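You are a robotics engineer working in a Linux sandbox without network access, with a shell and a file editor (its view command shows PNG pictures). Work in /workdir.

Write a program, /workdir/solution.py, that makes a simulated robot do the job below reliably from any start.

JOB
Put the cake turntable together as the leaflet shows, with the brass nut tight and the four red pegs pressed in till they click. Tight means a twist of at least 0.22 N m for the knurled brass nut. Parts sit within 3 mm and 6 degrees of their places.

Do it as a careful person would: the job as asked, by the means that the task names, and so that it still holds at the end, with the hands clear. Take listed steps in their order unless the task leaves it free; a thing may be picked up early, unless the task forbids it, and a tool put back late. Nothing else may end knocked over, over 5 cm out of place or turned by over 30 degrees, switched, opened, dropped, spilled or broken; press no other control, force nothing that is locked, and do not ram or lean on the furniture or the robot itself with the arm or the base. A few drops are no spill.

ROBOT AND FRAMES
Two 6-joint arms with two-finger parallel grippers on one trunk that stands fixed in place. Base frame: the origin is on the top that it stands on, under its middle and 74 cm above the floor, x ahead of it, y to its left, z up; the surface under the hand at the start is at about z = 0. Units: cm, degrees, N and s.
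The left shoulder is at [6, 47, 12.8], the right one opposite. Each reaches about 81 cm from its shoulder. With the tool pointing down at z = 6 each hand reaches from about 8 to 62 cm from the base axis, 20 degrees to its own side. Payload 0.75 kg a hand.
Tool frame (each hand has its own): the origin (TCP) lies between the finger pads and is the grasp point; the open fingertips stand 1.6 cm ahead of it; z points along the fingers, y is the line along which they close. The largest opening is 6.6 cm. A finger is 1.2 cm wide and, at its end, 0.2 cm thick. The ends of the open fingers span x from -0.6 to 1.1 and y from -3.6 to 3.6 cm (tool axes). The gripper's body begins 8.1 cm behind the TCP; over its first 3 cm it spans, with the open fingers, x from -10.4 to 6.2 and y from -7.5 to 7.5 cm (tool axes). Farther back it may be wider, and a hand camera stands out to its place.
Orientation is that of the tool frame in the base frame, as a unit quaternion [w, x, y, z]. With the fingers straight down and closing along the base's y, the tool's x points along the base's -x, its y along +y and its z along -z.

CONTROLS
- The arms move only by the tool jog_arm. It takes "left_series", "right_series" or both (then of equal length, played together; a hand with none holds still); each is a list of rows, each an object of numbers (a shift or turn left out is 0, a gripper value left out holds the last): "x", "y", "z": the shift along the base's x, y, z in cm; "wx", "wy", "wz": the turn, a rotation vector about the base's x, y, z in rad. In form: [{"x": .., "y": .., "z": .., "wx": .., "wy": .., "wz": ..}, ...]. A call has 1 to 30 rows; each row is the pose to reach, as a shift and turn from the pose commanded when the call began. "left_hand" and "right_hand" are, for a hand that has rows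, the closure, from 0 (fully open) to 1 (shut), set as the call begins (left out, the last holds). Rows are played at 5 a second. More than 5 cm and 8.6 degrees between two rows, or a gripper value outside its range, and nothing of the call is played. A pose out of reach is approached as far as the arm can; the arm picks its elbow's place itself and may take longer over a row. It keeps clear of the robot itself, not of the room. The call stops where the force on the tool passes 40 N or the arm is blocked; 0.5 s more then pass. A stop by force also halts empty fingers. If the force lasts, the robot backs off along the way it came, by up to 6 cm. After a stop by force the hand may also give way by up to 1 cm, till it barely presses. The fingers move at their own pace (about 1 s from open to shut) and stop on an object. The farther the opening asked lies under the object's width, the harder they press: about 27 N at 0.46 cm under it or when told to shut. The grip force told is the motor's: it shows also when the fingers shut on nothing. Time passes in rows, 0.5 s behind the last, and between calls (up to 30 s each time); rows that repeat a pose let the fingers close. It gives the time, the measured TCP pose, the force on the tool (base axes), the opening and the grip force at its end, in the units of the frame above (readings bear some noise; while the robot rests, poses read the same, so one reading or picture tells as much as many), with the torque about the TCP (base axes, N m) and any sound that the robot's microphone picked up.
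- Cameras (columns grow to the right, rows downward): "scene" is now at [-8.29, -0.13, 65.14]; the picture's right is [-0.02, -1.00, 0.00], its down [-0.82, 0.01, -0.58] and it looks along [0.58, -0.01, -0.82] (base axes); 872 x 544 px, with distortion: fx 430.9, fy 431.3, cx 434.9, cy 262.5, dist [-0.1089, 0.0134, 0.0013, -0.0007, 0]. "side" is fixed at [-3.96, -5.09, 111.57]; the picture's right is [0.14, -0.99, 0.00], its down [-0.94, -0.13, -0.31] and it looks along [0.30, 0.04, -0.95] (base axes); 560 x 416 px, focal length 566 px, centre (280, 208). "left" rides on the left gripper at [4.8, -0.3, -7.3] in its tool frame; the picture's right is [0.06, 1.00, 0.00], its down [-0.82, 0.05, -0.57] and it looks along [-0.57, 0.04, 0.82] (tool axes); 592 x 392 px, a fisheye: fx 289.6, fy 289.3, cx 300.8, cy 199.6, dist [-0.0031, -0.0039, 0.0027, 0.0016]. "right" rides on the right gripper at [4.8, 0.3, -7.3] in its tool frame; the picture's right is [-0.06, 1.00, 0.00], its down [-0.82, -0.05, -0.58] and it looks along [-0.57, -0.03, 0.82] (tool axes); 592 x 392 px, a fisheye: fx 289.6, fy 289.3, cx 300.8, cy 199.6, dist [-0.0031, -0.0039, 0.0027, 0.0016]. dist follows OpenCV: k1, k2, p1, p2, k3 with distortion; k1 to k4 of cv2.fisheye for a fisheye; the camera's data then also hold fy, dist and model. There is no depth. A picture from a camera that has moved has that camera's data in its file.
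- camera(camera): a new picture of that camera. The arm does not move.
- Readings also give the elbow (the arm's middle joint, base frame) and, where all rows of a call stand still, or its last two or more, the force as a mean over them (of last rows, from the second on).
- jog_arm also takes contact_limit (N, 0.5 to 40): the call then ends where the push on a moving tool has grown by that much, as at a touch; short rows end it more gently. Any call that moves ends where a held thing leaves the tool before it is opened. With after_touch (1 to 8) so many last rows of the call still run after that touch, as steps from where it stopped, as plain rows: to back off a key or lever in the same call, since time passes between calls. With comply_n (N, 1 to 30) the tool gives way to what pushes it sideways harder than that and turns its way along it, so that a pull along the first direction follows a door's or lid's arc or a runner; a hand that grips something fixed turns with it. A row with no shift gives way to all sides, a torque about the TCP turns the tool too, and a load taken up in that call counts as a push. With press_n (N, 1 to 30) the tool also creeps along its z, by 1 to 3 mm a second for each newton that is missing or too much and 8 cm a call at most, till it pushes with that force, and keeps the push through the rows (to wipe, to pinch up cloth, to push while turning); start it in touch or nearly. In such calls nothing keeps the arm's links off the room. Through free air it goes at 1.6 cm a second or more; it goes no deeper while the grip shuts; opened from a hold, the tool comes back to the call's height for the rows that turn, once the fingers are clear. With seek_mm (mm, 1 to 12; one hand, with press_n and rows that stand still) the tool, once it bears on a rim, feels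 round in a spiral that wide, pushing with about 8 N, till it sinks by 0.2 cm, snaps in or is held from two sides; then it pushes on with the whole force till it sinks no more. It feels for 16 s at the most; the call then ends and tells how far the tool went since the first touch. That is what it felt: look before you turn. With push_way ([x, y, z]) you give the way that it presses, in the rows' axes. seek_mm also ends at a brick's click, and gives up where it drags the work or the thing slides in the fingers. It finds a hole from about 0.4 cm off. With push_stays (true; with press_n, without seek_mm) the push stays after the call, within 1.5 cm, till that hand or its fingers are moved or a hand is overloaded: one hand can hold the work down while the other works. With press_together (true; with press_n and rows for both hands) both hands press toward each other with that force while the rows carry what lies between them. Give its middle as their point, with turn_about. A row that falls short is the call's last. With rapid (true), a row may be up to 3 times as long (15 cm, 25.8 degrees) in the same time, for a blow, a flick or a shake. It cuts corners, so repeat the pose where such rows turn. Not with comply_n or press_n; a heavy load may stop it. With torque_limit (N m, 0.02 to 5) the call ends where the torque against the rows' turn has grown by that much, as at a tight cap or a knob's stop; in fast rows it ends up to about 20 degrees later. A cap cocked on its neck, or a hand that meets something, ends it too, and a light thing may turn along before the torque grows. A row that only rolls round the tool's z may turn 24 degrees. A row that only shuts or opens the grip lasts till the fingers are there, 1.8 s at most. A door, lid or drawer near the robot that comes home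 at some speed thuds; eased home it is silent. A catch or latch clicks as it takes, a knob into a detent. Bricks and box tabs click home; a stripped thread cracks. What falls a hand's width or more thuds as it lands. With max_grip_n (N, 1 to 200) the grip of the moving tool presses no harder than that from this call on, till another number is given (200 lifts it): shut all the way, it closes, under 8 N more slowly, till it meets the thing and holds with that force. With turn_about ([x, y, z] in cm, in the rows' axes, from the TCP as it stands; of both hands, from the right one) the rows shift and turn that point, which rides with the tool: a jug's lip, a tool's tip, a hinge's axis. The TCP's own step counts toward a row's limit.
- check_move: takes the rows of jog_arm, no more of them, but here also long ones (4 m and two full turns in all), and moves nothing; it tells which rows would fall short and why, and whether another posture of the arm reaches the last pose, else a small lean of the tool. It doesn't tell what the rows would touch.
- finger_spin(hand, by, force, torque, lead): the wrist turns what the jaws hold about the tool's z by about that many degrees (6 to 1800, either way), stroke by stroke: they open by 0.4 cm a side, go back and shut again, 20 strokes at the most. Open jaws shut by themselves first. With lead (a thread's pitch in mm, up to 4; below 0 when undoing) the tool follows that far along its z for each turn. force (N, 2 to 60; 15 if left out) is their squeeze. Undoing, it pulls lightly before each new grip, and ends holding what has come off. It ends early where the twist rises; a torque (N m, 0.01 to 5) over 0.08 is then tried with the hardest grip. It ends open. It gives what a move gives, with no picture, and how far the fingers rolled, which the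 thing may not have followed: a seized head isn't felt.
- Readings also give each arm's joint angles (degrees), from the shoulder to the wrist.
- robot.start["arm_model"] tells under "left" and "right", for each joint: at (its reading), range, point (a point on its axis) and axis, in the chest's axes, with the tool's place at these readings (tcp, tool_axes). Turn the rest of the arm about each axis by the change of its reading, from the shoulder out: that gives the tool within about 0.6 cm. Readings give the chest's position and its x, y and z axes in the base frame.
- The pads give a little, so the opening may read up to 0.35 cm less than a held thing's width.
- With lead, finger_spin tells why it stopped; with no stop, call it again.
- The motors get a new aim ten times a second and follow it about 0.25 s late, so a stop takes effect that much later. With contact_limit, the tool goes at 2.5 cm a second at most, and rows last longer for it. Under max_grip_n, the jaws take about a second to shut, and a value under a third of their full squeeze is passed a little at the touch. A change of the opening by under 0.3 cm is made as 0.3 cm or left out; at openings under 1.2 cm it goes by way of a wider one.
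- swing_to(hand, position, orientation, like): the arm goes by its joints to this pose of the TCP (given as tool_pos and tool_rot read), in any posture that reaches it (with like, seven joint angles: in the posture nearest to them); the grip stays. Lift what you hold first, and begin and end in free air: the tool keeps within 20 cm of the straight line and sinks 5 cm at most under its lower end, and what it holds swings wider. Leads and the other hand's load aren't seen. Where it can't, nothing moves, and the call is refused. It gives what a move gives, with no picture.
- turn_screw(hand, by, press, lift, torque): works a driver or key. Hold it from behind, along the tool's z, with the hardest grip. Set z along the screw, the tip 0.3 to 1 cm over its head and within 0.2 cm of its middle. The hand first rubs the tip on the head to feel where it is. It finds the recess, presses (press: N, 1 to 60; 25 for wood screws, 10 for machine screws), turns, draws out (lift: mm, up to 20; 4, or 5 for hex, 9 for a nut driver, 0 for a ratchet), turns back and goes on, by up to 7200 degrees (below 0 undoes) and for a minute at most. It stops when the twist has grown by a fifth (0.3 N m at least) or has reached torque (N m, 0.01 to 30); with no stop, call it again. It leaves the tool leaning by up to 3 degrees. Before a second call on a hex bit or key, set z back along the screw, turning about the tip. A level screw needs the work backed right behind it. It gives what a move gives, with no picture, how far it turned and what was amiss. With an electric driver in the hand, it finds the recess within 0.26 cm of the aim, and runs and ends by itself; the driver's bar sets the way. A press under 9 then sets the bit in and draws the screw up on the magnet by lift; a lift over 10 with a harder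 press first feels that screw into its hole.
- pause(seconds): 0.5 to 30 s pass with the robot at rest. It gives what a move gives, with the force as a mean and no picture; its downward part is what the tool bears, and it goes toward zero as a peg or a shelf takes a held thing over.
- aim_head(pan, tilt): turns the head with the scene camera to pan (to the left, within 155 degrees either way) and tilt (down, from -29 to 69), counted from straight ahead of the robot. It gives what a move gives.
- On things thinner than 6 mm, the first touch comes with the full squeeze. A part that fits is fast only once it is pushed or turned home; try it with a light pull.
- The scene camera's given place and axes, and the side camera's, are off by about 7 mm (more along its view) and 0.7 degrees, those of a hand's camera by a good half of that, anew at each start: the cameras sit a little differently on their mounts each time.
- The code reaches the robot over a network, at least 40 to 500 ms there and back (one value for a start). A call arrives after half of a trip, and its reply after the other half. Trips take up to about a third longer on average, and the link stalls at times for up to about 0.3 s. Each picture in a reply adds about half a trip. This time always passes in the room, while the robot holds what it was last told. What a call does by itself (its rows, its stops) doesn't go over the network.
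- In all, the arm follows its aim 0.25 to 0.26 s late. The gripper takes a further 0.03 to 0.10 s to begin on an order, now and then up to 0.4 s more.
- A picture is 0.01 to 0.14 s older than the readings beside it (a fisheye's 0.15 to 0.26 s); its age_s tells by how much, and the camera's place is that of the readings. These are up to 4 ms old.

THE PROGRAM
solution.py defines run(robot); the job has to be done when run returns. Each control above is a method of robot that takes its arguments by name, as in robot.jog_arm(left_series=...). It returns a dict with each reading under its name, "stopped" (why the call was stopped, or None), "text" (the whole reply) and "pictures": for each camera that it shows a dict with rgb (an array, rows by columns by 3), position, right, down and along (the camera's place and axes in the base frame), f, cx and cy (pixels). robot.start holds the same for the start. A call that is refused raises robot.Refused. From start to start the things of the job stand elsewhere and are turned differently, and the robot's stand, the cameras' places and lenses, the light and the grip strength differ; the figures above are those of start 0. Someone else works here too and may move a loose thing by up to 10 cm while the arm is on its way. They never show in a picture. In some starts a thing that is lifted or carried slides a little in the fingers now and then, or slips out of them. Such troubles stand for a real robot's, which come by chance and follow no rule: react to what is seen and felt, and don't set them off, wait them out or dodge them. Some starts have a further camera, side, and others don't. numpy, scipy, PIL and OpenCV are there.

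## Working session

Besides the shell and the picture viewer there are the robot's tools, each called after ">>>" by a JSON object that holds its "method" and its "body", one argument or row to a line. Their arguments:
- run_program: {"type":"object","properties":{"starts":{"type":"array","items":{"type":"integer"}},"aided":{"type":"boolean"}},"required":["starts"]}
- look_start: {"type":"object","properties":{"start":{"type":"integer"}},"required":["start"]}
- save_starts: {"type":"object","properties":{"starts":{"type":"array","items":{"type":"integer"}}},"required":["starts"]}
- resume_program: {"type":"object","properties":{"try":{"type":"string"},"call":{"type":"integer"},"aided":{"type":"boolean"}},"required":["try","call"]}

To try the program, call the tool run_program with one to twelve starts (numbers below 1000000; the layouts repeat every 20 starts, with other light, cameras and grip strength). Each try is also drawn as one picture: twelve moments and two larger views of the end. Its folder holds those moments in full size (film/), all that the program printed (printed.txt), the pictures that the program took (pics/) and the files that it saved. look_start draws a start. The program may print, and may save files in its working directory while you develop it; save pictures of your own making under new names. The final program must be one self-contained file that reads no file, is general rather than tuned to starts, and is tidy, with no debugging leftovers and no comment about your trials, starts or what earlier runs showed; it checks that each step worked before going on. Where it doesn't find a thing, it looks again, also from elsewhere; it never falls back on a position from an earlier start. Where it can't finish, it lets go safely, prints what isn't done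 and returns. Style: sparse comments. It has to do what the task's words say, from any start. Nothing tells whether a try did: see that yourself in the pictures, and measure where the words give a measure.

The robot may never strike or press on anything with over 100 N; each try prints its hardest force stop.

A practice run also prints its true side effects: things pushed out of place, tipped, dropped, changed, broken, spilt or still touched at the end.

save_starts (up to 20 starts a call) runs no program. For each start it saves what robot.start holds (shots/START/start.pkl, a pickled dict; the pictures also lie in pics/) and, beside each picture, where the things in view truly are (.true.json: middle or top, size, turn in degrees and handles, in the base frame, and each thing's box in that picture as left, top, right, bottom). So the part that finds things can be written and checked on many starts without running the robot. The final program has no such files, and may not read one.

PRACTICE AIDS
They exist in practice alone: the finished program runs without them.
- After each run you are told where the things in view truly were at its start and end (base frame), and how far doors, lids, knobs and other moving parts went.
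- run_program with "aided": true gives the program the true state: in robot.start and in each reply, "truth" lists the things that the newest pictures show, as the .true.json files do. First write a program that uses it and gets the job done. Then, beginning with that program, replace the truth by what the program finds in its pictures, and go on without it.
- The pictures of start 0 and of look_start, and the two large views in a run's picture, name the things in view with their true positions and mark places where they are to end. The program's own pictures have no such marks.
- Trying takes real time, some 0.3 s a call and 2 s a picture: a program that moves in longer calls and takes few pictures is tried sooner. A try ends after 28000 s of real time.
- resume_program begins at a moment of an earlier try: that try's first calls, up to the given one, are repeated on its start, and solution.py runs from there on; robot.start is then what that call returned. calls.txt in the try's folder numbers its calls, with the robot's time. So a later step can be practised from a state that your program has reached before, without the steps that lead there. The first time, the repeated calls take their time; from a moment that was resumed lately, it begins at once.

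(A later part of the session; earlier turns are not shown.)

```bash
cd /workdir && sed -n 330,640p src/f_job.py
```

```text
        if above > 1:
            self.withdraw(arm, 2)
        self.release(arm, 3)
        self.in_base.add(k)
        view = arm.look()
        base = self.spot(arm, 'base', view)
        say(truth('roller', (arm.seen['base'] @ pocket(k))[:3, 3]))  #dev
        if base is None or not self.sits(view, sunk_roller, base @ pocket(k)):
            say('NOT SEATED')  #dev

    def fit_roller(self):
        empty = [k for k in range(8) if k not in self.in_base]
        seats = {k: self.where(self.right, 'base') @ pocket(k) for k in empty}
        far = [k for k in empty if (self.roller_grasp(self.right, seats[k]) or (0, 90))[1] > 25]
        arm, other = self.arms if far else self.arms[::-1]
        k = max(far or empty, key=lambda k: length(seats[k][:3, 3] - arm.chain.shoulder))
        self.park(other)
        if not arm.part:
            self.pick_roller(arm)
        self.seat_roller(arm, k)

    def shared(self, arm, name):
        """A thing's pose for this arm, with the turn that the other hand has seen."""
        return frame(self.where(arm, name)[:3, 3], self.other(arm).seen[name][:3, :3])

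    def watched(self, arm, name, shape, holds, span):
        """How a disc sits in a hand, as the other hand's camera sees it above a thing."""
        watcher = self.other(arm)
        view, hand = watcher.look(), watcher.seen[name] @ inverse(self.shared(arm, name)) @ arm.pose
        view.hide(hand, *hand_hulls(arm.opening))
        fit = best_of(view.search(shape, hand @ held, span, (2, 2, 2, 5, 5, 5)) for held in holds)
        snap(view, 'watched', (shape, fit.pose))  #dev
        say('watched', off(fit.pose, watcher.seen[name]), fit.seen, fit.share, arm.opening, truth('platter' if name == 'cover' else 'cover'))  #dev
        return inverse(hand) @ fit.pose

    def line_up(self, arm, name, holds, home, hover):
        """Brings a held disc over its place on a thing; gives the hand's final pose."""
        for step in range(7):
            self.check_hold(arm)
            arm.held = held = self.watched(arm, name, arm.part.shape, holds, (.5, .5, .5) if step else (2, 2, 1.2))
            holds, goal = [held], home(self.shared(arm, name), held)
            miss = difference(shifted(goal, hover * Z) @ held, arm.pose @ held)
            if length(miss[:2]) < .08 + .015 * step and abs(miss[2]) < .4 and np.degrees(length(miss[3:])) < 2:
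                break
            if miss[2] < -2:
                arm.move(shifted(goal, (hover + .8) * Z), step=1)
            else:
                arm.settle(shifted(goal, hover * Z), (.05, .3, 1.5), held[:3, 3], 2)
        return goal

    def fit_cover(self):
        arm, watcher = self.right, self.left
        base = self.where(arm, 'base')
        heading = arm.heading(base[:3, 3])
        if not arm.part:
            self.park(watcher)
            cover = self.where(arm, 'cover')
            lean, natural = arm.lean_for(base[:3, 3] + 5 * Z, heading, 10), arm.heading(cover[:3, 3])
            first = natural + wrap(heading + yaw_of(cover) - yaw_of(base) - natural, 45)
            view = self.approach(arm, 'cover', lambda pose: leaning(carry(pose, (.15 + lean / 115) * Z), first, lean) @ frame(-.15 * X),
                                 (6, 2.5, 0), FULL_OPENING)
            held = inverse(view.hand) @ arm.seen['cover']
            held[1, 3] = 0
            self.take(arm, COVER_PART, held)
        self.watch(watcher, 'base')
        yaw = 45 * round((yaw_of(leaning(Z, heading, 0) @ arm.held) - yaw_of(base)) / 45)

        def home(base, held):
            return base @ upright(COVER_PLATE * Z, yaw) @ inverse(held)

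        arm.travel(shifted(home(self.where(arm, 'base'), arm.held), (POST + 1.8) * Z), self.clear, step=2.5)
        goal = self.line_up(arm, 'base', [arm.held], home, POST + .6)
        self.insert(arm, goal, arm.held[:3, 3], POST)
        cover = arm.pose @ self.watched(arm, 'base', COVER_PART.shape, [arm.held], (.5, .5, 1))
        if cover[2, 3] > BASE_TOP + COVER_PLATE + .7:
            self.withdraw(arm, POST + .5)
        self.release(arm, FULL_OPENING, arm.within_reach(shifted(arm.pose, 5 * Z)))
        self.done.append('cover')
        self.heights['cover'] = BASE_TOP + COVER_PLATE
        self.relocate(watcher, 'cover', watcher.seen['base'])
        self.park(arm)
        if not self.sits(watcher.look(), self.shape('cover'), shifted(watcher.seen['base'], COVER_PLATE * Z)):
            say('NOT SEATED')  #dev
        say(truth('cover'), truth('base'))  #dev

    def free_heading(self, arm, name, grasp, opening):
        """The heading nearest to the arm's own at which the hand has room around a thing."""
        pose = self.where(arm, name or 'stand')
        things = {other: circles for other, circles in self.obstacles(arm).items() if other != name}
        natural = arm.heading(pose[:3, 3])
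        return natural + max(range(-105, 106, 15), key=lambda skew: min(self.room(things, grasp(pose, natural + skew), opening), 1.5)
                             - abs(skew) / 200 - 9 * (not arm.reaches(shifted(grasp(pose, natural + skew), 3 * Z))))

    def standing(self, place, heading, lean, held):
        """The hand's pose in which a held part stands upright at a place."""
        rotation = leaning(place, heading, lean)[:3, :3]
        return frame(place, spin(np.cross(rotation @ held[:3, 2], Z)) @ rotation) @ frame(-held[:3, 3])

    def fit_nut(self):
        arm = self.left
        self.park(self.right)

        def grasp(nut, heading):
            return leaning(carry(nut, (.2 - NUT) * Z), heading, 0) @ frame(.25 * X)

        if not arm.part:
            first = self.free_heading(arm, 'nut', grasp, 5.8)
            view = self.approach(arm, 'nut', lambda nut: grasp(nut, first), (9, 3, 0), 5.8, (.1, .15, 1))
            held = inverse(view.hand) @ arm.seen['nut']
            held[1, 3] = 0
            self.take(arm, NUT_PART, held)
        heading = arm.heading(self.where(arm, 'cover')[:3, 3])
        goal, held = self.aim(arm, 'cover', lambda cover, held: leaning(carry(cover, (HUB + NUT) * Z), heading, 0) @ frame(-held[:3, 3]),
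                              POST - COVER_PLATE - HUB + .6)
        above = arm.sink(shifted(goal, -.1 * Z), held[:3, 3], .25)
        say('nut sunk', above)  #dev
        self.screw_nut(arm, arm.pose @ held)

    def nut_on_post(self, arm, guess):
        """The nut's pose, and how far it is above its seat."""
        view = arm.look()
        fit = arm.inspect(view, nut_face, inverse(view.hand) @ upright(guess[:3, 3]), (.6, .6, .6, .5, .5, .1), (1, 1, .6))
        snap(view, 'nuttop', (nut_face, view.hand @ fit.pose))  #dev
        view.hide(view.hand @ fit.pose, cylinder(HUB_RADIUS + .1, -POST - .5, .2))
        cover = self.spot(arm, 'cover', view)
        nut = view.hand @ fit.pose
        say('nut', (nut - cover)[:3, 3], fit.seen, fit.share, truth('nut'), truth('base'))  #dev
        return nut, nut[2, 3] - cover[2, 3] - HUB - NUT

    def screw_nut(self, arm, nut):
        """Turns the nut stroke by stroke till it is down and has proved tight in two grips."""
        high, proofs, arm.part = 1.0, 0, None
        for _ in range(14):
            start = np.degrees(arm.joints[5])
            tight = not arm.roll(160, 10 if high > .4 else 3, torque_limit=.15) and arm.tighten(TIGHT)
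            turned = np.degrees(arm.joints[5]) - start
            say('stroke', turned, arm.opening, arm.twist, arm.force)  #dev
            arm.grip(FULL_OPENING)
            if not tight or np.degrees(arm.joints[5]) > 100:
                arm.roll(-160, 20)
            nut, high = self.nut_on_post(arm, nut)
            proofs = (1 + proofs * (turned < 25)) * (tight and high < .55)
            if proofs == 2:
                break
            tips = carry(nut, -min(1.0, high + NUT - .35) * Z)
            arm.settle(leaning(tips, yaw_of(arm.pose) + 180, 0) @ frame(.27 * X), (.08, .12, 1.2), tries=4)
            arm.grip(0)
            arm.sink(shifted(arm.pose, -.4 * Z), np.zeros(3))
        self.release(arm, FULL_OPENING)
        if proofs < 2:
            raise Failed('the nut did not come tight')
        self.done.append('nut')
        self.relocate(arm, 'cover', arm.seen['cover'])

    def pick_upright(self, arm, part, slot, lean, depth):
        """Takes the spindle or a peg from the stand, with the fingertips a depth below its top."""
        opening = part.width + 1.5

        def grasp(stand, heading):
            return leaning(carry(stand @ stand_slot(slot), -depth * Z), heading, lean) @ frame(-.1 * X)

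        self.in_stand.discard(slot)
        heading = self.free_heading(arm, None, lambda stand, heading: grasp(stand, heading), opening)
        self.in_stand.add(slot)
        view = self.approach(arm, 'stand', lambda stand: grasp(stand, heading), (7, 2.5, 0), opening)
        seat = upright((arm.seen['stand'] @ stand_slot(slot))[:3, 3])
        held = inverse(view.hand) @ seat
        held[1, 3] = 0
        self.take(arm, part, held)
        self.in_stand.discard(slot)

    def fit_spindle(self):
        arm = self.left
        centre = self.where(arm, 'cover')[:3, 3]
        heading = arm.heading(centre)
        lean = arm.lean_for(centre + 7 * Z, heading, 15)
        if not arm.part:
            self.pick_upright(arm, SPINDLE_PART, 0, lean, .9)
        depth, top = SPINDLE - SPINDLE_TOP + POST, (SPINDLE_TOP - COVER_PLATE) * Z
        goal, held = self.aim(arm, 'cover', lambda cover, held: self.standing(carry(cover, top), heading, lean, held), depth + .4, .04)
        self.insert(arm, goal, carry(held, -SPINDLE * Z), depth)
        self.release(arm, 3)
        self.done.append('spindle')
        view = arm.look()
        cover = self.spot(arm, 'cover', view)
        say(truth('spindle'), truth('base'))  #dev
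        if cover is None or not self.sits(view, lambda eye: spindle_shape(eye, SPINDLE_TOP - POST - .2), cover @ frame(top)):
            say('NOT SEATED')  #dev

    def rim_grasp(self, centre, heading, pitch):
        """The hand with one finger above and one below the platter's rim."""
        return leaning(centre + turn(Z, heading) @ (-8, 0, -.15), heading, 90 - pitch) @ upright((0, 0, 0), 90)

    def pick_platter(self, arm):
        platter, cover = self.where(arm, 'platter'), self.where(arm, 'cover')
        swing = wrap(yaw_of(cover) - yaw_of(platter), 45)
        things = self.obstacles(arm)
        del things['platter']

        def merit(heading):
            pick = self.rim_grasp(platter[:3, 3], heading, 30)
            place = self.rim_grasp(np.r_[cover[:2, 3], PLATTER_TOP], heading + swing, 0)
            rooms = self.room(things, pick, 4), self.room({'': things['stand'] + things['rack']}, place, 3)
            return min(*rooms, 2.5) - abs(heading + 85) / 100 - 9 * (not (arm.reaches(pick) and arm.reaches(place)))

        heading = max(range(-125, -44, 10), key=merit)
        say('heading', heading, merit(heading), swing)  #dev
        self.approach(arm, 'platter', lambda pose: self.rim_grasp(pose[:3, 3], heading, 30) @ frame(-4 * Z), (8, 3, 0), 4, (.2, .15, 1.5))
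        platter = arm.seen['platter']
        grasp = self.rim_grasp(platter[:3, 3], heading, 30)
        arm.move(grasp, step=1)
        arm.settle(grasp, (.15, .2, 2), tries=3)
        level = inverse(self.rim_grasp(np.zeros(3), heading, 0)) @ upright(turn(Z, heading) @ (.45, 0, .3), yaw_of(platter))
        self.take(arm, PLATTER_PART, frame(rotation=turn(X, 8)) @ level,
                  *[self.rim_grasp(platter[:3, 3] + up * Z, heading, pitch) for up, pitch in ((8, 0), (14, -6))])

    def fit_platter(self):
        arm, watcher = self.arms
        if not arm.part:
            self.park(arm)
            self.watch(watcher, 'cover')
            self.pick_platter(arm)
        cover = self.where(arm, 'cover')
        yaw = 45 * round((yaw_of(arm.pose @ arm.held) - yaw_of(cover)) / 45)

        def home(cover, held):
            seat = cover @ upright((PLATTER_TOP - self.heights['cover']) * Z, yaw)
            hand = seat @ inverse(held)
            excess = max(np.degrees(np.arcsin(hand[2, 2])) - 6, 0)
            return frame(seat[:3, 3], turn(unit(np.cross(Z, hand[:3, 2])), excess) @ seat[:3, :3]) @ inverse(held)

        arm.travel(shifted(home(cover, arm.held), 7 * Z), self.clear, step=1.6)
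        goal = self.line_up(arm, 'cover', [frame(rotation=turn(X, droop)) @ arm.held for droop in (0, -5, 5)], home, 1.5)
        seat, lying = carry(goal, arm.held[:3, 3]), arm.held
        for wobble in np.vstack([np.zeros((2, 3)), .15 * radials(6)]):
            arm.sink(shifted(goal, wobble - .15 * Z), arm.held[:3, 3], .25)
            lying = self.watched(arm, 'cover', platter_shape, [lying], (.5, .5, .8))
            if carry(arm.pose, lying[:3, 3])[2] < seat[2] + .3:
                break
            goal = shifted(goal, (seat - carry(goal, lying[:3, 3])) * [1, 1, 0])
        else:
            self.withdraw(arm, 3)
        platter = arm.pose @ lying
        self.release(arm, 2.6, arm.pose @ frame(-5 * Z))
        self.done.append('platter')
        self.heights['platter'], self.clear = PLATTER_TOP, CLEAR + 2.5
        self.relocate(arm, 'platter', platter)
        self.park(arm)
        platter = arm.pose @ self.watched(arm, 'cover', platter_shape, [inverse(arm.pose) @ platter], (.5, .5, .8))
        if platter[2, 3] > PLATTER_TOP + .3:
            say('NOT SEATED')  #dev

    def fit_peg(self):
        arm, k = self.left, len(self.in_platter)
        self.park(self.right)
        hole = (self.where(arm, 'platter') @ peg_hole(k))[:3, 3]
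        heading = arm.heading(hole)
        lean = arm.lean_for(hole + 4 * Z, heading, 20)
        if not arm.part:
            self.pick_upright(arm, PEG_PART, max(self.in_stand), lean, .95)
        aside = turn(Z, heading) @ ((0, 0, 0), (0, 0, 0), (.15, 0, 0), (-.15, 0, 0), (0, .15, 0), (0, -.15, 0))[self.misses % 6]
        goal, held = self.aim(arm, 'platter', lambda platter, held: self.standing(carry(platter @ peg_hole(k), PEG_HEAD * Z) + aside,
                                                                                  heading, lean, held), PEG - PEG_HEAD + .3, .04)
        point = carry(held, -PEG * Z)
        arm.sink(shifted(goal, .1 * Z), point, .25)
        touch = carry(arm.pose, point)[2]
        say('sunk', carry(goal, point) - carry(arm.pose, point), arm.force)  #dev
        for force in (12, 16, 20, 25):
            arm.press(force, 5)
            say('press', force, carry(goal, point) - carry(arm.pose, point), arm.force)  #dev
            if arm.heard('snap') or touch - carry(arm.pose, point)[2] < .1:
                break
        if not arm.heard('snap'):
            self.withdraw(arm, 1.2)
        self.release(arm, 3.3)
        self.in_platter.add(k)
        view = arm.look()
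        platter = self.spot(arm, 'platter', view)
        say(truth('peg', hole, 2), truth('platter'), truth('base'))  #dev
        if platter is None or not self.sits(view, peg_shape, platter @ peg_hole(k) @ frame(PEG_HEAD * Z)):
            say('NOT SEATED')  #dev

    def persist(self, step, tries=6):
        """Repeats a step that has failed, from where things are then."""
        for self.misses in range(tries):
            checkpoint(self, step.__name__)  #dev
            try:
                return step()
            except Failed as trouble:
                say('TROUBLE', trouble)  #dev
                if self.misses == tries - 1:
                    raise
                for arm in self.arms:
                    if arm.part:
                        arm.grip(0, 5)
                        if not arm.holds(arm.part):
                            say('LOST', arm.part.name, arm.opening)  #dev
                            self.park()  #dev
                            self.robot.camera(camera='scene')  #dev
                            raise

    def assemble(self):
        self.prepare()
        for step in (self.place_base, *[self.fit_roller] * 8, self.fit_cover, self.fit_nut, self.fit_spindle,
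                     self.fit_platter, *[self.fit_peg] * 4):
            self.persist(step)
        self.park()
```

```bash
cd /workdir && cat src/b_vision.py
```

```text
# An outline is an array of edge points: place, tangent, inward direction, colour cue.
ANY, BRIGHT, DARK, GREEN, TEAL, WOOD, RED, BRASS, PALE, GREY = range(10)
CUES = np.array([[.33, .33, .33], [.33, .33, .33], [-.33, -.33, -.33], [0, 1, 0], [-1, .6, .4],
                 [1, 0, -1], [1, -1, 0], [.5, .5, -1], [.1, .3, .6], [-.8, 0, .8]], np.float32)


def edge_points(places, tangents, inward, cue):
    places = np.atleast_2d(places)
    return np.hstack([places, np.broadcast_to(tangents, places.shape),
                      np.broadcast_to(inward, places.shape), np.full((len(places), 1), cue)])


def line(a, b, count, inward, cue):
    a, b = np.asarray(a, float), np.asarray(b, float)
    steps = (np.arange(count)[:, None] + .5) / count
    return edge_points(a + steps * (b - a), unit(b - a), inward, cue)


def radials(count):
    angles = (np.arange(count) + .5) * 2 * np.pi / count
    return np.c_[np.cos(angles), np.sin(angles), np.zeros(count)]


def cylinder(radius, low, high):
    return np.vstack([radius * radials(32) + z * Z for z in (low, high)])


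def ring(radius, centre, count, cue):
    out = radials(count)
    return edge_points(centre + radius * out, np.cross(Z, out), -out, cue)


def moved(edges, pose):
    rotation = pose[:3, :3].T
    return np.hstack([carry(pose, edges[:, :3]), edges[:, 3:6] @ rotation, edges[:, 6:9] @ rotation, edges[:, 9:]])


def around(edges, count):
    return np.vstack([moved(edges, upright((0, 0, 0), 360 * k / count)) for k in range(count)])


def silhouette(profile, eye, cue, count, per_cm=5):
    """Outline of a convex turned body; its profile runs (radius, z) from the top down."""
    profile = np.asarray(profile, float)
    slopes = np.diff(profile, axis=0)
    normals = np.vstack([[0, 1], unit(np.c_[-slopes[:, 1], slopes[:, 0]]), [0, -1]])
    out, parts = radials(count), []
    for (radius, z), above, below in zip(profile, normals, normals[1:]):
        places = radius * out + z * Z
        faces = [n[0] * out + n[1] * Z for n in (above, below)]
        front = [((eye - places) * face).sum(1) > 0 for face in faces]
        parts.append(edge_points(places, np.cross(Z, out), -faces[0] - faces[1], cue)[front[0] != front[1]])
    for a, b, normal in zip(profile, profile[1:], normals[1:]):
        cosine = (normal[0] * a[0] - normal[1] * (eye[2] - a[1])) / (normal[0] * length(eye[:2]) + 1e-9)
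        if abs(cosine) < 1:
            for angle in np.arctan2(eye[1], eye[0]) + np.array([1, -1]) * np.arccos(cosine):
                way = np.array([np.cos(angle), np.sin(angle), 0])
                parts.append(line(a[0] * way + a[1] * Z, b[0] * way + b[1] * Z, int(length(b - a) * per_cm),
                                  -normal[0] * way - normal[1] * Z, cue))
    return np.vstack(parts)


def unhidden(edges, eye, radius, low, high, pose=np.eye(4)):
    """The edge points whose line of sight misses a cylinder."""
    back = inverse(pose)
    start = carry(back, edges[:, :3])
    way = carry(back, eye) - start
    ends = (np.array([[low], [high]]) - start[:, 2]) / np.where(abs(way[:, 2]) < 1e-9, 1e-9, way[:, 2])
    first, last = np.maximum(ends.min(0), 0), np.minimum(ends.max(0), 1)
    nearest = np.clip(-(start * way)[:, :2].sum(1) / ((way[:, :2] ** 2).sum(1) + 1e-9), first, last)
    return edges[(first >= last) | (length(start[:, :2] + nearest[:, None] * way[:, :2]) > radius)]


def sample(image, pixels):
    flat = np.asarray(pixels, np.float32).reshape(pixels.shape[0], -1, 2)
    values = cv2.remap(image, flat, None, cv2.INTER_LINEAR, borderMode=cv2.BORDER_REPLICATE)
    return values.reshape(pixels.shape[:-1] + image.shape[2:])


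class Fit:
    """A pose found in a picture, with how many edge points were in view and what share agreed."""

    def __init__(self, pose, seen=0, share=0.0, doubt=None):
        self.pose, self.seen, self.share, self.doubt = pose, seen, share, doubt

    def good(self, share=.55, seen=30):
        return self.share >= share and self.seen >= seen


class View:
    def __init__(self, picture):
        axes = np.array([picture[k] for k in ('right', 'down', 'along')], float).T
        self.pose = frame(picture['position'], spin(rotvec(axes)))
        self.focal = np.array([picture['f'], picture.get('fy', picture['f'])])
        self.centre = np.array([picture['cx'], picture['cy']])
        self.fisheye = picture.get('model') == 'fisheye'
        self.dist = np.r_[picture.get('dist', ()), np.zeros(5)]
        self.rgb = cv2.GaussianBlur(np.asarray(picture['rgb'], np.float32), (0, 0), .6)
        self.log = np.log(self.rgb + 14)
        self.blind = np.ones(self.rgb.shape[:2], np.float32)
        self.blind[3:-3, 3:-3] = 0

    def lens(self, points):
        x, y, z = points[..., 0], points[..., 1], points[..., 2]
        k = self.dist
        if self.fisheye:
            radius = np.hypot(x, y) + 1e-9
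            angle = np.arctan2(radius, z)
            a2 = angle * angle
            gain = angle * (1 + a2 * (k[0] + a2 * (k[1] + a2 * (k[2] + a2 * k[3])))) / radius
            return np.stack([x * gain, y * gain], -1) * self.focal + self.centre
        x, y = np.clip(x / np.maximum(z, 1e-3), -1.6, 1.6), np.clip(y / np.maximum(z, 1e-3), -1.6, 1.6)
        r2 = x * x + y * y
        gain = 1 + r2 * (k[0] + r2 * (k[1] + r2 * k[4]))
        return np.stack([x * gain + 2 * k[2] * x * y + k[3] * (r2 + 2 * x * x),
                         y * gain + 2 * k[3] * x * y + k[2] * (r2 + 2 * y * y)], -1) * self.focal + self.centre

    def project(self, points):
        return self.lens((np.asarray(points, float) - self.pose[:3, 3]) @ self.pose[:3, :3])

    def rays(self):
        """Each pixel's direction in a fisheye's own axes."""
        rows, columns = np.indices(self.blind.shape)
        offset = (np.stack([columns, rows], -1) - self.centre) / self.focal
        angle = length(offset)
        return np.dstack([unit(offset) * np.sin(angle)[..., None], np.cos(angle)]).astype(np.float32)

    def visible(self, points):
        return sample(self.blind, self.project(points)[:, None])[:, 0] < .1

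    def colours(self, points):
        """Log colours at those of the points that are in view."""
        return sample(self.log, self.project(points)[:, None])[:, 0][self.visible(points)]

    def hide(self, pose, *hulls):
        """Leaves out the parts of the picture that convex bodies cover."""
        self.blind = self.blind.copy()
        for hull in hulls:
            cv2.fillConvexPoly(self.blind, cv2.convexHull(self.project(carry(pose, hull)).round().astype(np.int32)), 1)

    def edges(self, shape, pose):
        """A shape's edge points in the world, with their pixels and inward normals."""
        edges = moved(shape(carry(inverse(pose), self.pose[:3, 3])), pose)
        pixels = self.project(edges[:, :3])
        normals = unit(self.project(edges[:, :3] + .01 * edges[:, 3:6]) - pixels)[:, ::-1] * [1, -1]
        inward = self.project(edges[:, :3] + .01 * edges[:, 6:9]) - pixels
        normals *= np.where((normals * inward).sum(1) < 0, -1, 1)[:, None]
        return edges[:, :3], pixels, normals, edges[:, 9].astype(int)

    def matches(self, shape, pose, reach):
        """For each visible edge point, the nearest fitting step in colour along its normal."""
        points, pixels, normals, cues = self.edges(shape, pose)
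        keep = sample(self.blind, pixels[:, None])[:, 0] < .1
        points, pixels, normals, cues = points[keep], pixels[keep], normals[keep], cues[keep]
        if not len(points):
            return points, pixels, normals, np.zeros(0, bool)
        steps = np.arange(-reach - 1.5, reach + 1.6, .5)
        grid = pixels[:, None] + steps[:, None] * normals[:, None]
        along = normals[:, None, ::-1] * [1, -1]
        colours = sum(sample(self.rgb, grid + k * along) for k in (-1, 0, 1)) / 3
        change = np.log((colours[:, 5:-1] + 14) / (colours[:, 1:-5] + 14))
        strength = np.where(cues[:, None] == ANY, .6 * length(change), np.einsum('nkc,nc->nk', change, CUES[cues]))
        strength *= sample(self.blind, grid[:, 3:-3]) < .5
        steps, rows = steps[3:-3], np.arange(len(points))
        padded = np.pad(strength, ((0, 0), (1, 1)), constant_values=9)
        peaks = (strength >= padded[:, :-2]) & (strength >= padded[:, 2:])
        best = np.argmax(peaks * np.sqrt(np.clip(strength, 0, .6)) * (1 - .5 * (steps / reach) ** 2), 1)
        slope = np.einsum('nkc,nc->nk', colours[:, 4:-2] - colours[:, 2:-4],
                          colours[rows, best + 5] - colours[rows, best + 1])
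        weight = np.maximum(slope, 0) ** 3 * (abs(steps - steps[best, None]) < 1.3) + 1e-9
        offsets = (weight * steps).sum(1) / weight.sum(1)
        return points, pixels + offsets[:, None] * normals, normals, peaks[rows, best] & (strength[rows, best] > .05)

    def refine(self, shape, pose, spread, prior=None, reaches=(6, 4, 3, 2.5)):
        """Robust fit of a shape's pose; spread is the prior's width in cm (3) and degrees (3)."""
        prior = pose if prior is None else prior
        stiffness = 1 / (np.asarray(spread, float) * np.r_[1, 1, 1, np.radians([1, 1, 1])]) ** 2
        for reach in reaches:
            points, targets, normals, found = self.matches(shape, pose, reach)
            if found.sum() < 6:
                return Fit(pose, len(points))
            own = carry(inverse(pose), points)
            for _ in range(3):
                points = carry(pose, own)
                misses = ((self.project(points) - targets) * normals).sum(1)
                pull = np.stack([((self.project(points + 1e-3 * axis) - targets) * normals).sum(1) - misses
                                 for axis in (X, Y, Z)], 1) / 1e-3
                jacobian = np.hstack([pull, np.cross(points - pose[:3, 3], pull)])
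                weights = found / (1 + (misses / (.35 * reach)) ** 2) ** 2
                weighted = jacobian.T * weights
                doubt = np.linalg.inv(weighted @ jacobian + np.diag(stiffness))
                pose = nudged(pose, -doubt @ (weighted @ misses + stiffness * difference(pose, prior)))
        return Fit(pose, len(points), float(np.mean(found & (abs(misses) < 1.0))), doubt)

    def search(self, shape, pose, span, spread, yaws=(0,), tries=4):
        """Best fit within span (cm along x, y, z) of a pose."""
        distance = length(pose[:3, 3] - self.pose[:3, 3])
        step = max(2.5 * distance / self.focal[0], np.sqrt(span[0] * span[1]) / 14)
        blur = step * self.focal[0] / distance
        axes = [np.arange(-(s // d), s // d + 1) * d for s, d in zip(span, (step, step, 2.5 * step))]
        shifts = np.stack(np.meshgrid(*axes), -1).reshape(-1, 3)
        soft = cv2.GaussianBlur(self.log, (0, 0), .4 * blur)
        options = []
        for yaw in yaws:
            start = frame(pose[:3, 3], turn(Z, yaw) @ pose[:3, :3])
            points, _, normals, cues = self.edges(shape, start)
            chosen = np.random.default_rng(0).permutation(len(points))[:140]
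            pixels = self.project(points[chosen] + shifts[:, None])
            across = .7 * blur * normals[chosen]
            change = sample(soft, pixels + across) - sample(soft, pixels - across)
            strength = np.einsum('gnc,nc->gn', change, CUES[cues[chosen]])
            strength = np.where(cues[chosen] == ANY, .6 * abs(strength), strength)
            seen = sample(self.blind, pixels) < .1
            scores = (np.clip(strength, -.1, .25) * seen).sum(1) / (seen.sum(1) + 12)
            options += [(scores[k], shifted(start, shifts[k])) for k in np.argsort(-scores)[:40]]
        starts = []
        for _, start in sorted(options, key=lambda option: -option[0]):
            if len(starts) < tries and all(length(difference(start, s) * [1, 1, .4, 0, 0, 6]) > 2.2 * step for s in starts):
                starts.append(start)
        reaches = (max(6, 1.8 * blur), max(5, blur), 4, 3, 2.5)
        fits = [self.refine(shape, start, spread, pose, reaches) for start in starts]
        return max(fits, key=lambda fit: fit.share * fit.seen / (fit.seen + 12))

    def peaks(self, cue, z, kernel, count=3, scale=3):
        """Places at a height where a colour cue best matches a kernel, a function of x and y."""
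        xs, ys = np.arange(2, 66, 1 / scale), np.arange(-58, 62, 1 / scale)
        pixels = self.project(np.stack(np.broadcast_arrays(xs[:, None], ys, z), -1))
        near = np.arange(-24 * scale, 24 * scale + 1) / scale
        weights = kernel(near[:, None], near[None]).astype(np.float32)
        for sign in (1, -1):
            weights[weights * sign > 0] /= abs(weights[weights * sign > 0].sum())
        response = cv2.filter2D(sample(cue, pixels), -1, weights, borderType=cv2.BORDER_REPLICATE)
        response[sample(self.blind, pixels) > .1] = -9
        places = []
        for _ in range(count):
            i, j = np.unravel_index(response.argmax(), response.shape)
            places.append(np.array([xs[i], ys[j], z]))
            cv2.circle(response, (int(j), int(i)), 3 * scale, -9, -1)
        return places
```

```bash
cd /workdir && cat src/c_shapes.py src/d_survey.py
```

```text
# Sizes in cm. A part's frame lies in its top face; a roller's in its middle, x along the axle.
MAT = 1.4
BASE_TOP, BASE_RADIUS, POCKET_RING, POST = 7.4, 9.7, 7.37, 2.43
POST_RADIUS, POST_BORE = 1.4, .615
RACK_TOP, RACK_PITCH, AXLE_DEPTH = 3.8, 4.7, .3
STAND_TOP, STAND_PITCH = 3.05, 4.6
COVER_PLATE, HUB_RADIUS, HUB = .28, 2.58, 1.1
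NUT_RADIUS, NUT_BORE, NUT = 2.22, 1.48, 1.2
PLATTER_RADIUS, PLATTER, SLAB, PEG_RING, PLATTER_TOP = 11.0, 2.6, .6, 6.66, 11.3
PEG_RADIUS, PEG_HEAD, PEG = .9, 1.45, 2.2
SPINDLE_RADIUS, SPINDLE, SPINDLE_TOP = .6, 3.8, 3.8
AXLE_ALONG_X = frame(rotation=turn(Y, 90))
SIDES = (1, -1)


def pocket_edges(cue):
    parts = [line((-.75, t * 1.806, 0), (.75, t * 1.806, 0), 4, t * Y, cue) for t in SIDES]
    parts += [line((s * 1.604, -.28, 0), (s * 1.604, .28, 0), 2, s * X, cue) for s in SIDES]
    for s, t in itertools.product(SIDES, SIDES):
        parts.append(line((s * .827, t * .45, 0), (s * .827, t * 1.75, 0), 3, s * X, cue))
        parts.append(line((s * .92, t * .333, 0), (s * 1.55, t * .333, 0), 2, t * Y, cue))
    return np.vstack(parts)


def pocket(k):
    return upright((0, 0, 0), 45 * k) @ frame((POCKET_RING, 0, -AXLE_DEPTH))


def rack_slot(k):
    return frame((0, (3.5 - k) * RACK_PITCH, -AXLE_DEPTH))


def stand_slot(k):
    """Slot 0 holds the spindle, slots 1 to 4 the pegs."""
    return frame((0, (k - 2) * STAND_PITCH, PEG_HEAD if k else 2.55))


def peg_hole(k):
    return upright((0, 0, 0), 45 + 90 * k) @ frame((PEG_RING, 0, 0))


BASE_POCKETS = around(moved(pocket_edges(GREEN), frame((POCKET_RING, 0, 0))), 8)
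RACK_POCKETS = np.vstack([moved(pocket_edges(WOOD), frame(rack_slot(k)[:3, 3] * Y)) for k in range(8)])
WINDOWS = around(np.vstack([line((POCKET_RING + s * .96, -1.7, 0), (POCKET_RING + s * .96, 1.7, 0), 5, s * X, DARK) for s in SIDES]
                           + [line((POCKET_RING - .8, t * 1.8, 0), (POCKET_RING + .8, t * 1.8, 0), 3, t * Y, DARK) for t in SIDES]), 8)


def clear_of_rollers(edges, eye, seats):
    for seat in seats:
        edges = unhidden(edges, eye, 1.66, -.76, .76, seat @ AXLE_ALONG_X)
    return edges


def facing(edges, eye):
    """Which of a top face's edges show the wall below them."""
    return ((eye - edges[:, :3]) * edges[:, 6:9]).sum(1) < 0


def base_shape(eye, filled=()):
    rim = ring(BASE_RADIUS, 0, 110, TEAL)
    rim[facing(rim, eye), 9] = GREEN
    edges = clear_of_rollers(np.vstack([rim, BASE_POCKETS]), eye, [pocket(k) for k in filled])
    return np.vstack([unhidden(edges, eye, 1.55, 0, POST), ring(POST_BORE, POST * Z, 14, DARK)])


def board(half_x, half_y, height, eye):
    parts = []
    for s in SIDES:
        parts.append(line((s * half_x, -half_y, 0), (s * half_x, half_y, 0), int(3 * half_y), -s * X, WOOD))
        parts.append(line((-half_x, s * half_y, 0), (half_x, s * half_y, 0), 8, -s * Y, WOOD))
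    edges = np.vstack(parts)
    edges[facing(edges, eye), 2] = -height
    return edges


def rack_shape(eye, filled=range(8)):
    pockets = RACK_POCKETS.copy()
    pockets[:, 9] = BRIGHT
    edges = np.vstack([board(2.31, 19.05, RACK_TOP - MAT, eye), pockets])
    return clear_of_rollers(edges, eye, [rack_slot(k) for k in filled])


def roller_shape(eye):
    own = carry(inverse(AXLE_ALONG_X), eye)
    wheel = silhouette([(1.45, .7), (1.6, .55), (1.6, -.55), (1.45, -.7)], own, ANY, 56, 8)
    axle = unhidden(silhouette([(.28, 1.5), (.28, -1.5)], own, ANY, 12, 6), own, 1.62, -.78, .78)
    return moved(np.vstack([unhidden(wheel, own, .3, -1.5, 1.5), axle]), AXLE_ALONG_X)


def sunk_roller(eye):
    edges = roller_shape(eye)
    return edges[edges[:, 2] > AXLE_DEPTH + .05]


def peg_shape(eye):
    return silhouette([(PEG_RADIUS - .08, 0), (PEG_RADIUS, -.08), (PEG_RADIUS, -PEG_HEAD)], eye, RED, 36, 7)


def spindle_shape(eye, showing=SPINDLE):
    edges = silhouette([(.45, 0), (SPINDLE_RADIUS, -.15), (SPINDLE_RADIUS, .15 - SPINDLE), (.45, -SPINDLE)], eye, ANY, 28, 7)
    return edges[edges[:, 2] > -showing - .01]


def stand_shape(eye, filled=range(5)):
    edges = board(1.6, 11.2, STAND_TOP - MAT, eye)
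    parts = []
    for k in filled:
        seat = stand_slot(k)
        own = carry(inverse(seat), eye)
        edges = unhidden(edges, eye, PEG_RADIUS + .1 if k else SPINDLE_RADIUS + .1, -3, 0, seat)
        parts.append(moved(peg_shape(own) if k else spindle_shape(own, 1.2), seat))
    return np.vstack([edges] + parts)


def cover_shape(eye, cue=DARK):
    edges = np.vstack([ring(BASE_RADIUS, 0, 110, DARK), WINDOWS])
    edges[facing(edges, eye), 2] = -COVER_PLATE
    edges[:, 9] = cue
    return np.vstack([unhidden(edges, eye, HUB_RADIUS + .1, 0, HUB), ring(1.49, HUB * Z, 16, ANY),
                      ring(HUB_RADIUS, HUB * Z, 16, ANY)])


def post_shape(eye, nut=False, spindle=False):
    """What stands out of the cover's middle, in the cover's frame."""
    top = POST - COVER_PLATE
    if nut:
        edges = silhouette([(NUT_RADIUS, HUB + NUT), (NUT_RADIUS, HUB)], eye, BRASS, 64)
    else:
        edges = np.vstack([silhouette([(POST_RADIUS, top), (POST_RADIUS, HUB)], eye, ANY, 44),
                           unhidden(silhouette([(HUB_RADIUS, HUB), (HUB_RADIUS, 0)], eye, ANY, 40, 3), eye, 1.5, HUB, top)])
    if not spindle:
        return np.vstack([edges, ring(POST_BORE, top * Z, 28, DARK)])
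    seat = frame((SPINDLE_TOP - COVER_PLATE) * Z)
    return np.vstack([unhidden(edges, eye, SPINDLE_RADIUS + .1, -SPINDLE, 0, seat),
                      moved(spindle_shape(carry(inverse(seat), eye), SPINDLE_TOP - POST - .2), seat)])


def covered_shape(eye, nut=False, spindle=False):
    """The cover as it lies on the base, with the rollers in its windows."""
    seats = [frame(-COVER_PLATE * Z) @ pocket(k) for k in range(8)]
    rim = ring(BASE_RADIUS, 0, 150, ANY)
    rim[facing(rim, eye), 2] = -COVER_PLATE
    wheels = np.vstack([moved(sunk_roller(carry(inverse(seat), eye)), seat) for seat in seats])
    wheels[:, 9] = BRIGHT
    edges = np.vstack([clear_of_rollers(rim, eye, seats), wheels[wheels[:, 2] > .15][::3]])
    return np.vstack([unhidden(edges, eye, HUB_RADIUS + .1, 0, HUB + NUT + spindle), post_shape(eye, nut, spindle)])


def nut_face(eye):
    outer = ring(NUT_RADIUS, 0, 56, BRASS)
    return np.vstack([outer[~facing(outer, eye)], ring(NUT_BORE, 0, 36, ANY)])


def nut_shape(eye):
    upper, lower = ring(NUT_BORE, 0, 36, BRASS), ring(NUT_BORE, -NUT * Z, 36, BRASS)
    inner = np.vstack([upper, lower]) * np.r_[np.ones(6), -np.ones(3), 1]
    other = np.where(inner[:, 2] < 0, 0, -NUT)
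    through = inner[:, :3] + (eye - inner[:, :3]) * ((other - inner[:, 2]) / (eye[2] - inner[:, 2]))[:, None]
    return np.vstack([silhouette([(NUT_RADIUS, 0), (NUT_RADIUS, -NUT)], eye, BRASS, 56),
                      inner[length(through[:, :2]) < NUT_BORE]])


def platter_shape(eye, pegs=()):
    rim = ring(PLATTER_RADIUS, 0, 110, BRIGHT)
    rim[facing(rim, eye), 2] = -SLAB
    edges = np.vstack([rim, ring(.664, 0, 20, DARK)] + [ring(.4, peg_hole(k)[:3, 3], 14, DARK) for k in range(4)])
    seats = [peg_hole(k) @ frame(PEG_HEAD * Z) for k in pegs]
    for seat in seats:
        edges = unhidden(edges, eye, PEG_RADIUS + .1, -PEG_HEAD - .1, .3, seat)
    return np.vstack([edges] + [moved(peg_shape(carry(inverse(seat), eye)), seat)[::2] for seat in seats])


def finger_shape(opening):
    """Silhouette of both fingers, in a frame between their tips."""
    parts = []
    for s in SIDES:
        near, far = np.array([.5, s * (opening / 2 - .03), 0]), np.array([-.49, s * (opening / 2 - .03), 0])
        back, out = np.array([-.367, s * .104, -1]), np.array([.194, s * .457, -1])
        parts += [line(near - .08 * X, far + .08 * X, 14, s * Y, ANY),
                  line(far + .1 * back, far + 3 * back, 16, s * Y, ANY),
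                  line(near + s * .17 * Y + .2 * out, near + s * .17 * Y + 2.5 * out, 16, -X, ANY)]
    edges = np.vstack(parts)
    edges[:, 9] = DARK
    return edges


def hand_hulls(opening):
    """Corner points of convex pieces of the hand, in the fingertips' frame."""
    hulls = []
    for s in SIDES:
        rows = [(0, .5, -.5, .25), (3.5, 1.2, -1.8, 1.9), (4, 2, -2, 4.2), (9.7, 2.4, -3, 4.2)]
        corners = [[(x, s * (opening / 2 + y), -back) for x in (near, far) for y in (0, out)] for back, near, far, out in rows]
        hulls += [np.vstack(corners[:2]), np.vstack(corners[2:])]
    for xs, y in (((5.8, -10.8), 2.5), ((2.6, -3.4), 7.5)):
        hulls.append(np.array(list(itertools.product(xs, (y, -y), (-9.7, -14)))))
    return hulls


def hand_points(opening):
    """Points all over the hand, and along its camera's view of the fingertips."""
    return np.vstack([(hull[:, None] * share + hull * (1 - share)).reshape(-1, 3)
                      for hull in hand_hulls(opening) for share in (.5, .75)] + [np.linspace((4.4, 0, -8.9), (2.3, 0, -1), 8)])


class Part:
    """A part: its outline, convex pieces that cover it, its width in a grip, how it can shift there."""

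    def __init__(self, name, shape, hulls, width, shift=(.15, .1, .12, 1, 1.5, 1)):
        self.name, self.shape, self.hulls, self.width, self.shift = name, shape, hulls, width, shift


ROLLER_PART = Part('roller', roller_shape, [carry(AXLE_ALONG_X, cylinder(*size)) for size in ((1.75, -.85, .85), (.38, -1.6, 1.6))],
                   1.4, (.4, .15, .3, 2, .1, 2))
NUT_PART = Part('nut', nut_shape, [cylinder(NUT_RADIUS + .15, -NUT - .1, .1)], 2 * NUT_RADIUS, (.4, .15, .3, .5, .8, .5))
SPINDLE_PART = Part('spindle', spindle_shape, [cylinder(SPINDLE_RADIUS + .1, -SPINDLE - .1, .1)], 2 * SPINDLE_RADIUS)
PEG_PART = Part('peg', peg_shape, [cylinder(PEG_RADIUS + .1, -PEG_HEAD - .1, .1), cylinder(.45, -PEG - .1, 0)], 2 * PEG_RADIUS)
COVER_PART = Part('cover', lambda eye: cover_shape(eye, ANY), [], 2 * HUB_RADIUS)
PLATTER_PART = Part('platter', platter_shape, [], .95)


def disc_kernel(inner, outer, rim):
    def kernel(x, y):
        radius = np.hypot(x, y)
        return 1.0 * ((radius >= inner) & (radius < outer)) - ((radius > outer + .3 * rim) & (radius < outer + 1.3 * rim))
    return kernel


def board_kernel(half_x, half_y, yaw):
    def kernel(x, y):
        c, s = np.cos(np.radians(yaw)), np.sin(np.radians(yaw))
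        beyond = np.maximum(abs(c * x + s * y) - half_x, abs(c * y - s * x) - half_y)
        return 1.0 * (beyond < 0) - ((beyond > .4) & (beyond < 1.8))
    return kernel


def peg_row_kernel(yaw):
    def kernel(x, y):
        spots = [carry(upright((0, 0, 0), yaw) @ stand_slot(k), (0, 0, 0)) for k in range(1, 5)]
        radius = np.min([np.hypot(x - spot[0], y - spot[1]) for spot in spots], 0)
        return 1.0 * (radius < .9) - ((radius > 1.3) & (radius < 2.1))
    return kernel


def best_of(fits):
    return max(fits, key=lambda fit: fit.share * fit.seen / (fit.seen + 12))


def find_in_scene(view, name, shape, z):
    """Searches the whole table for a part or rack that stands level at a known height."""
    cue, kernels, yaws, span = {
        'base': (TEAL, [(0, disc_kernel(0, 9.5, 2))], np.arange(-20, 25, 5), (1.2, 1.2, 0)),
        'cover': (DARK, [(0, disc_kernel(0, 9.5, 1.5))], np.arange(-20, 25, 5), (1.2, 1.2, 0)),
        'platter': (BRIGHT, [(0, disc_kernel(0, 10.8, 1.5))], np.arange(-45, 45, 6), (1.2, 1.2, 0)),
        'nut': (BRASS, [(0, disc_kernel(1.4, 2.3, 1))], (0,), (.8, .8, 0)),
        'rack': (WOOD, [(a, board_kernel(2.4, 18.8, a)) for a in range(-12, 13, 4)], (-1.5, 0, 1.5), (1.2, 7, 0)),
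        'stand': (RED, [(a, peg_row_kernel(a)) for a in range(-12, 13, 6)], (-2, 0, 2), (1.2, 5.5, 0))}[name]
    image = view.log @ CUES[cue]
    spread = (5, 5, .3, .5, .5, .1 if name == 'nut' else 40)
    fits = []
    for yaw, kernel in sorted(kernels, key=lambda option: abs(option[0])):
        for place in view.peaks(image, z, kernel, 5):
            fits.append(view.search(shape, upright(place, yaw), span, spread, yaws, tries=3))
            if fits[-1].good(.9):
                return fits[-1]
    return best_of(fits)
```

```bash
cd /workdir && cat an3.py; cat an2.py; cat dig.py; grep -n "told_mount" -r src_v1 | head; ls runs; ls runs/023_start24 | head -50
```

```text
import pickle,numpy as np,glob,json,sys
from lib import *
np.set_printoptions(precision=2,suppress=True,linewidth=200)
d='runs/021_start20'
L=pickle.load(open(d+'/log.pkl','rb'))
js=sorted(glob.glob(d+'/pics/*.json'));js=[j for j in js if 'true' not in j and not j.split('/')[-1].startswith('000')]
cams=[i for i,l in enumerate(L) if l['name']=='camera']
print(len(js),len(cams),list(L[cams[5]]['r'].keys()));print(open(js[5]).read()[:600])
rows=[]
for i,j in zip(cams,js):
    if L[i]['kw']['camera']!='left': continue
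    k=i-1
    while 'left_tool_pos' not in L[k]['r']: k-=1
    r=L[k]['r'];w,x,y,z=r['left_tool_rot'];T=frame(r['left_tool_pos'],Rotation.from_quat([x,y,z,w]).as_matrix())
    c=json.load(open(j));C=frame(c['position'],spin(rotvec(np.array([c[a] for a in('right','down','along')]).T)))
    rows.append((L[i]['n'],T,C))
M=inverse(rows[0][1])@rows[0][2]
E=np.array([np.r_[n,difference(C@inverse(M)@TIP,T@TIP)*[1,1,1,57,57,57]] for n,T,C in rows])
print(E[:,1:].std(0),np.percentile(length(E[:,1:4]),[50,75,90,100]));print(E[length(E[:,1:4])>.1])
import pickle,numpy as np,glob,sys
from lib import *
np.set_printoptions(precision=2,suppress=True,linewidth=200)
for d in sorted(x for a in sys.argv[1:] for x in glob.glob(f'runs/{a}*')):
    F=pickle.load(open(d+'/fits.pkl','rb'));L={l['n']:l for l in pickle.load(open(d+'/log.pkl','rb'))}
    out=[]
    for f,g in zip(F,F[1:]):
        if f['name']=='held' and g['name']=='platter' and f['n']==g['n']:
            T=L[f['n']]['r']['truth']
            pl=[t for t in T if 'platter' in t['name']][0]
            peg=g['hand']@inverse(f['hand'])@f['poses'][0]
            c=carry(peg,(0,0,-1.1))
            holes=[(g['poses'][0]@peg_hole(k))[:3,3] for k in range(4)];h=min(holes,key=lambda h:length(h-c))
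            tp=[np.array(t['centre']) for t in T if 'peg' in t['name'] and length(np.array(t['centre'][:2])-c[:2])<3 and t['centre'][2]>12.4]
            if not tp: continue
            th=min([(upright(np.r_[pl['centre'][:2],11.3],pl['yaw'])@peg_hole(k))[:3,3] for k in range(4)],key=lambda h:length(h-tp[0]))
            R=turn(Z,-48).T
            out.append(np.r_[f['n'],(c-h)[2],R@((c-h)-(tp[0]-th))])
    out=np.array(out)
    if len(out):
        lo=out[out[:,1]<2.6];hi=out[out[:,1]>=2.6]
        print(d,'low',len(lo),lo[:,2:].mean(0),lo[:,2:].std(0),'high',hi[:,2:].mean(0),hi[:,2:].std(0))
        if len(sys.argv)==2: print(lo)
import sys,re,glob,pickle
pat=sys.argv[1]
for d in sorted(x for a in sys.argv[2:] for x in glob.glob(f'runs/{a}*')):
    f=glob.glob(d+'/said.txt') or glob.glob(d+'/printed.txt')
    print('==',d)
    for l in open(f[0]):
        if re.search(pat,l): print(re.sub(r'\s+',' ',l.rstrip())[:170])
src_v1/f_job.py:102:            say(show(inverse(arm.told_mount) @ arm.mount))  #dev
src_v1/e_arm.py:74:        self.told_mount = inverse(self.chain.forward(self.joints)) @ view.pose
src_v1/e_arm.py:75:        self.mount = self.told_mount
src_v1/e_arm.py:277:        joints = self.chain.solve(view.pose @ inverse(self.told_mount), self.joints)
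src_v1/e_arm.py:302:        view.pose = self.told_mount
src_v1/e_arm.py:306:            self.mount = inverse(fit.pose) @ self.told_mount
002_start5
003_start3
004_start9
005_start5
006_start5
007_start5
008_start5
009_start5
010_start5
011_start5
012_start5
013_start5
014_start5
015_start5
016_start5
017_start5
018_start5
019_start5
020_start5
021_start20
021_start21
021_start22
021_start23
021_start28
021_start29
022_start20
023_start23
023_start24
023_start25
023_start26
023_start27
023_start30
023_start31
023_start32
023_start33
023_start34
023_start36
023_start38
calls.txt
film
film.png
fits.pkl
log.pkl
pics
printed.txt
s0006_place_base.pkl
s0026_fit_roller.pkl
s0051_fit_roller.pkl
s0071_fit_roller.pkl
s0100_fit_roller.pkl
s0126_fit_roller.pkl
s0145_fit_roller.pkl
s0165_fit_roller.pkl
s0191_fit_roller.pkl
s0210_fit_cover.pkl
s0233_fit_nut.pkl
s0311_fit_spindle.pkl
s0335_fit_platter.pkl
s0375_fit_platter.pkl
said.txt
solution.py
v0008_base.jpg
v0010_base.jpg
v0012_base.jpg
v0014_base.jpg
v0024_base.jpg
v0026_base.jpg
v0028_rack.jpg
v0030_rack.jpg
v0032_rack.jpg
v0032_sits.jpg
v0036_base.jpg
v0036_held.jpg
v0042_base.jpg
v0042_held.jpg
v0051_base.jpg
v0051_sits.jpg
v0053_rack.jpg
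v0055_rack.jpg
v0057_rack.jpg
v0057_sits.jpg
v0061_base.jpg
v0061_held.jpg
v0066_base.jpg
v0066_held.jpg
v0071_base.jpg
v0071_sits.jpg
v0073_rack.jpg
```

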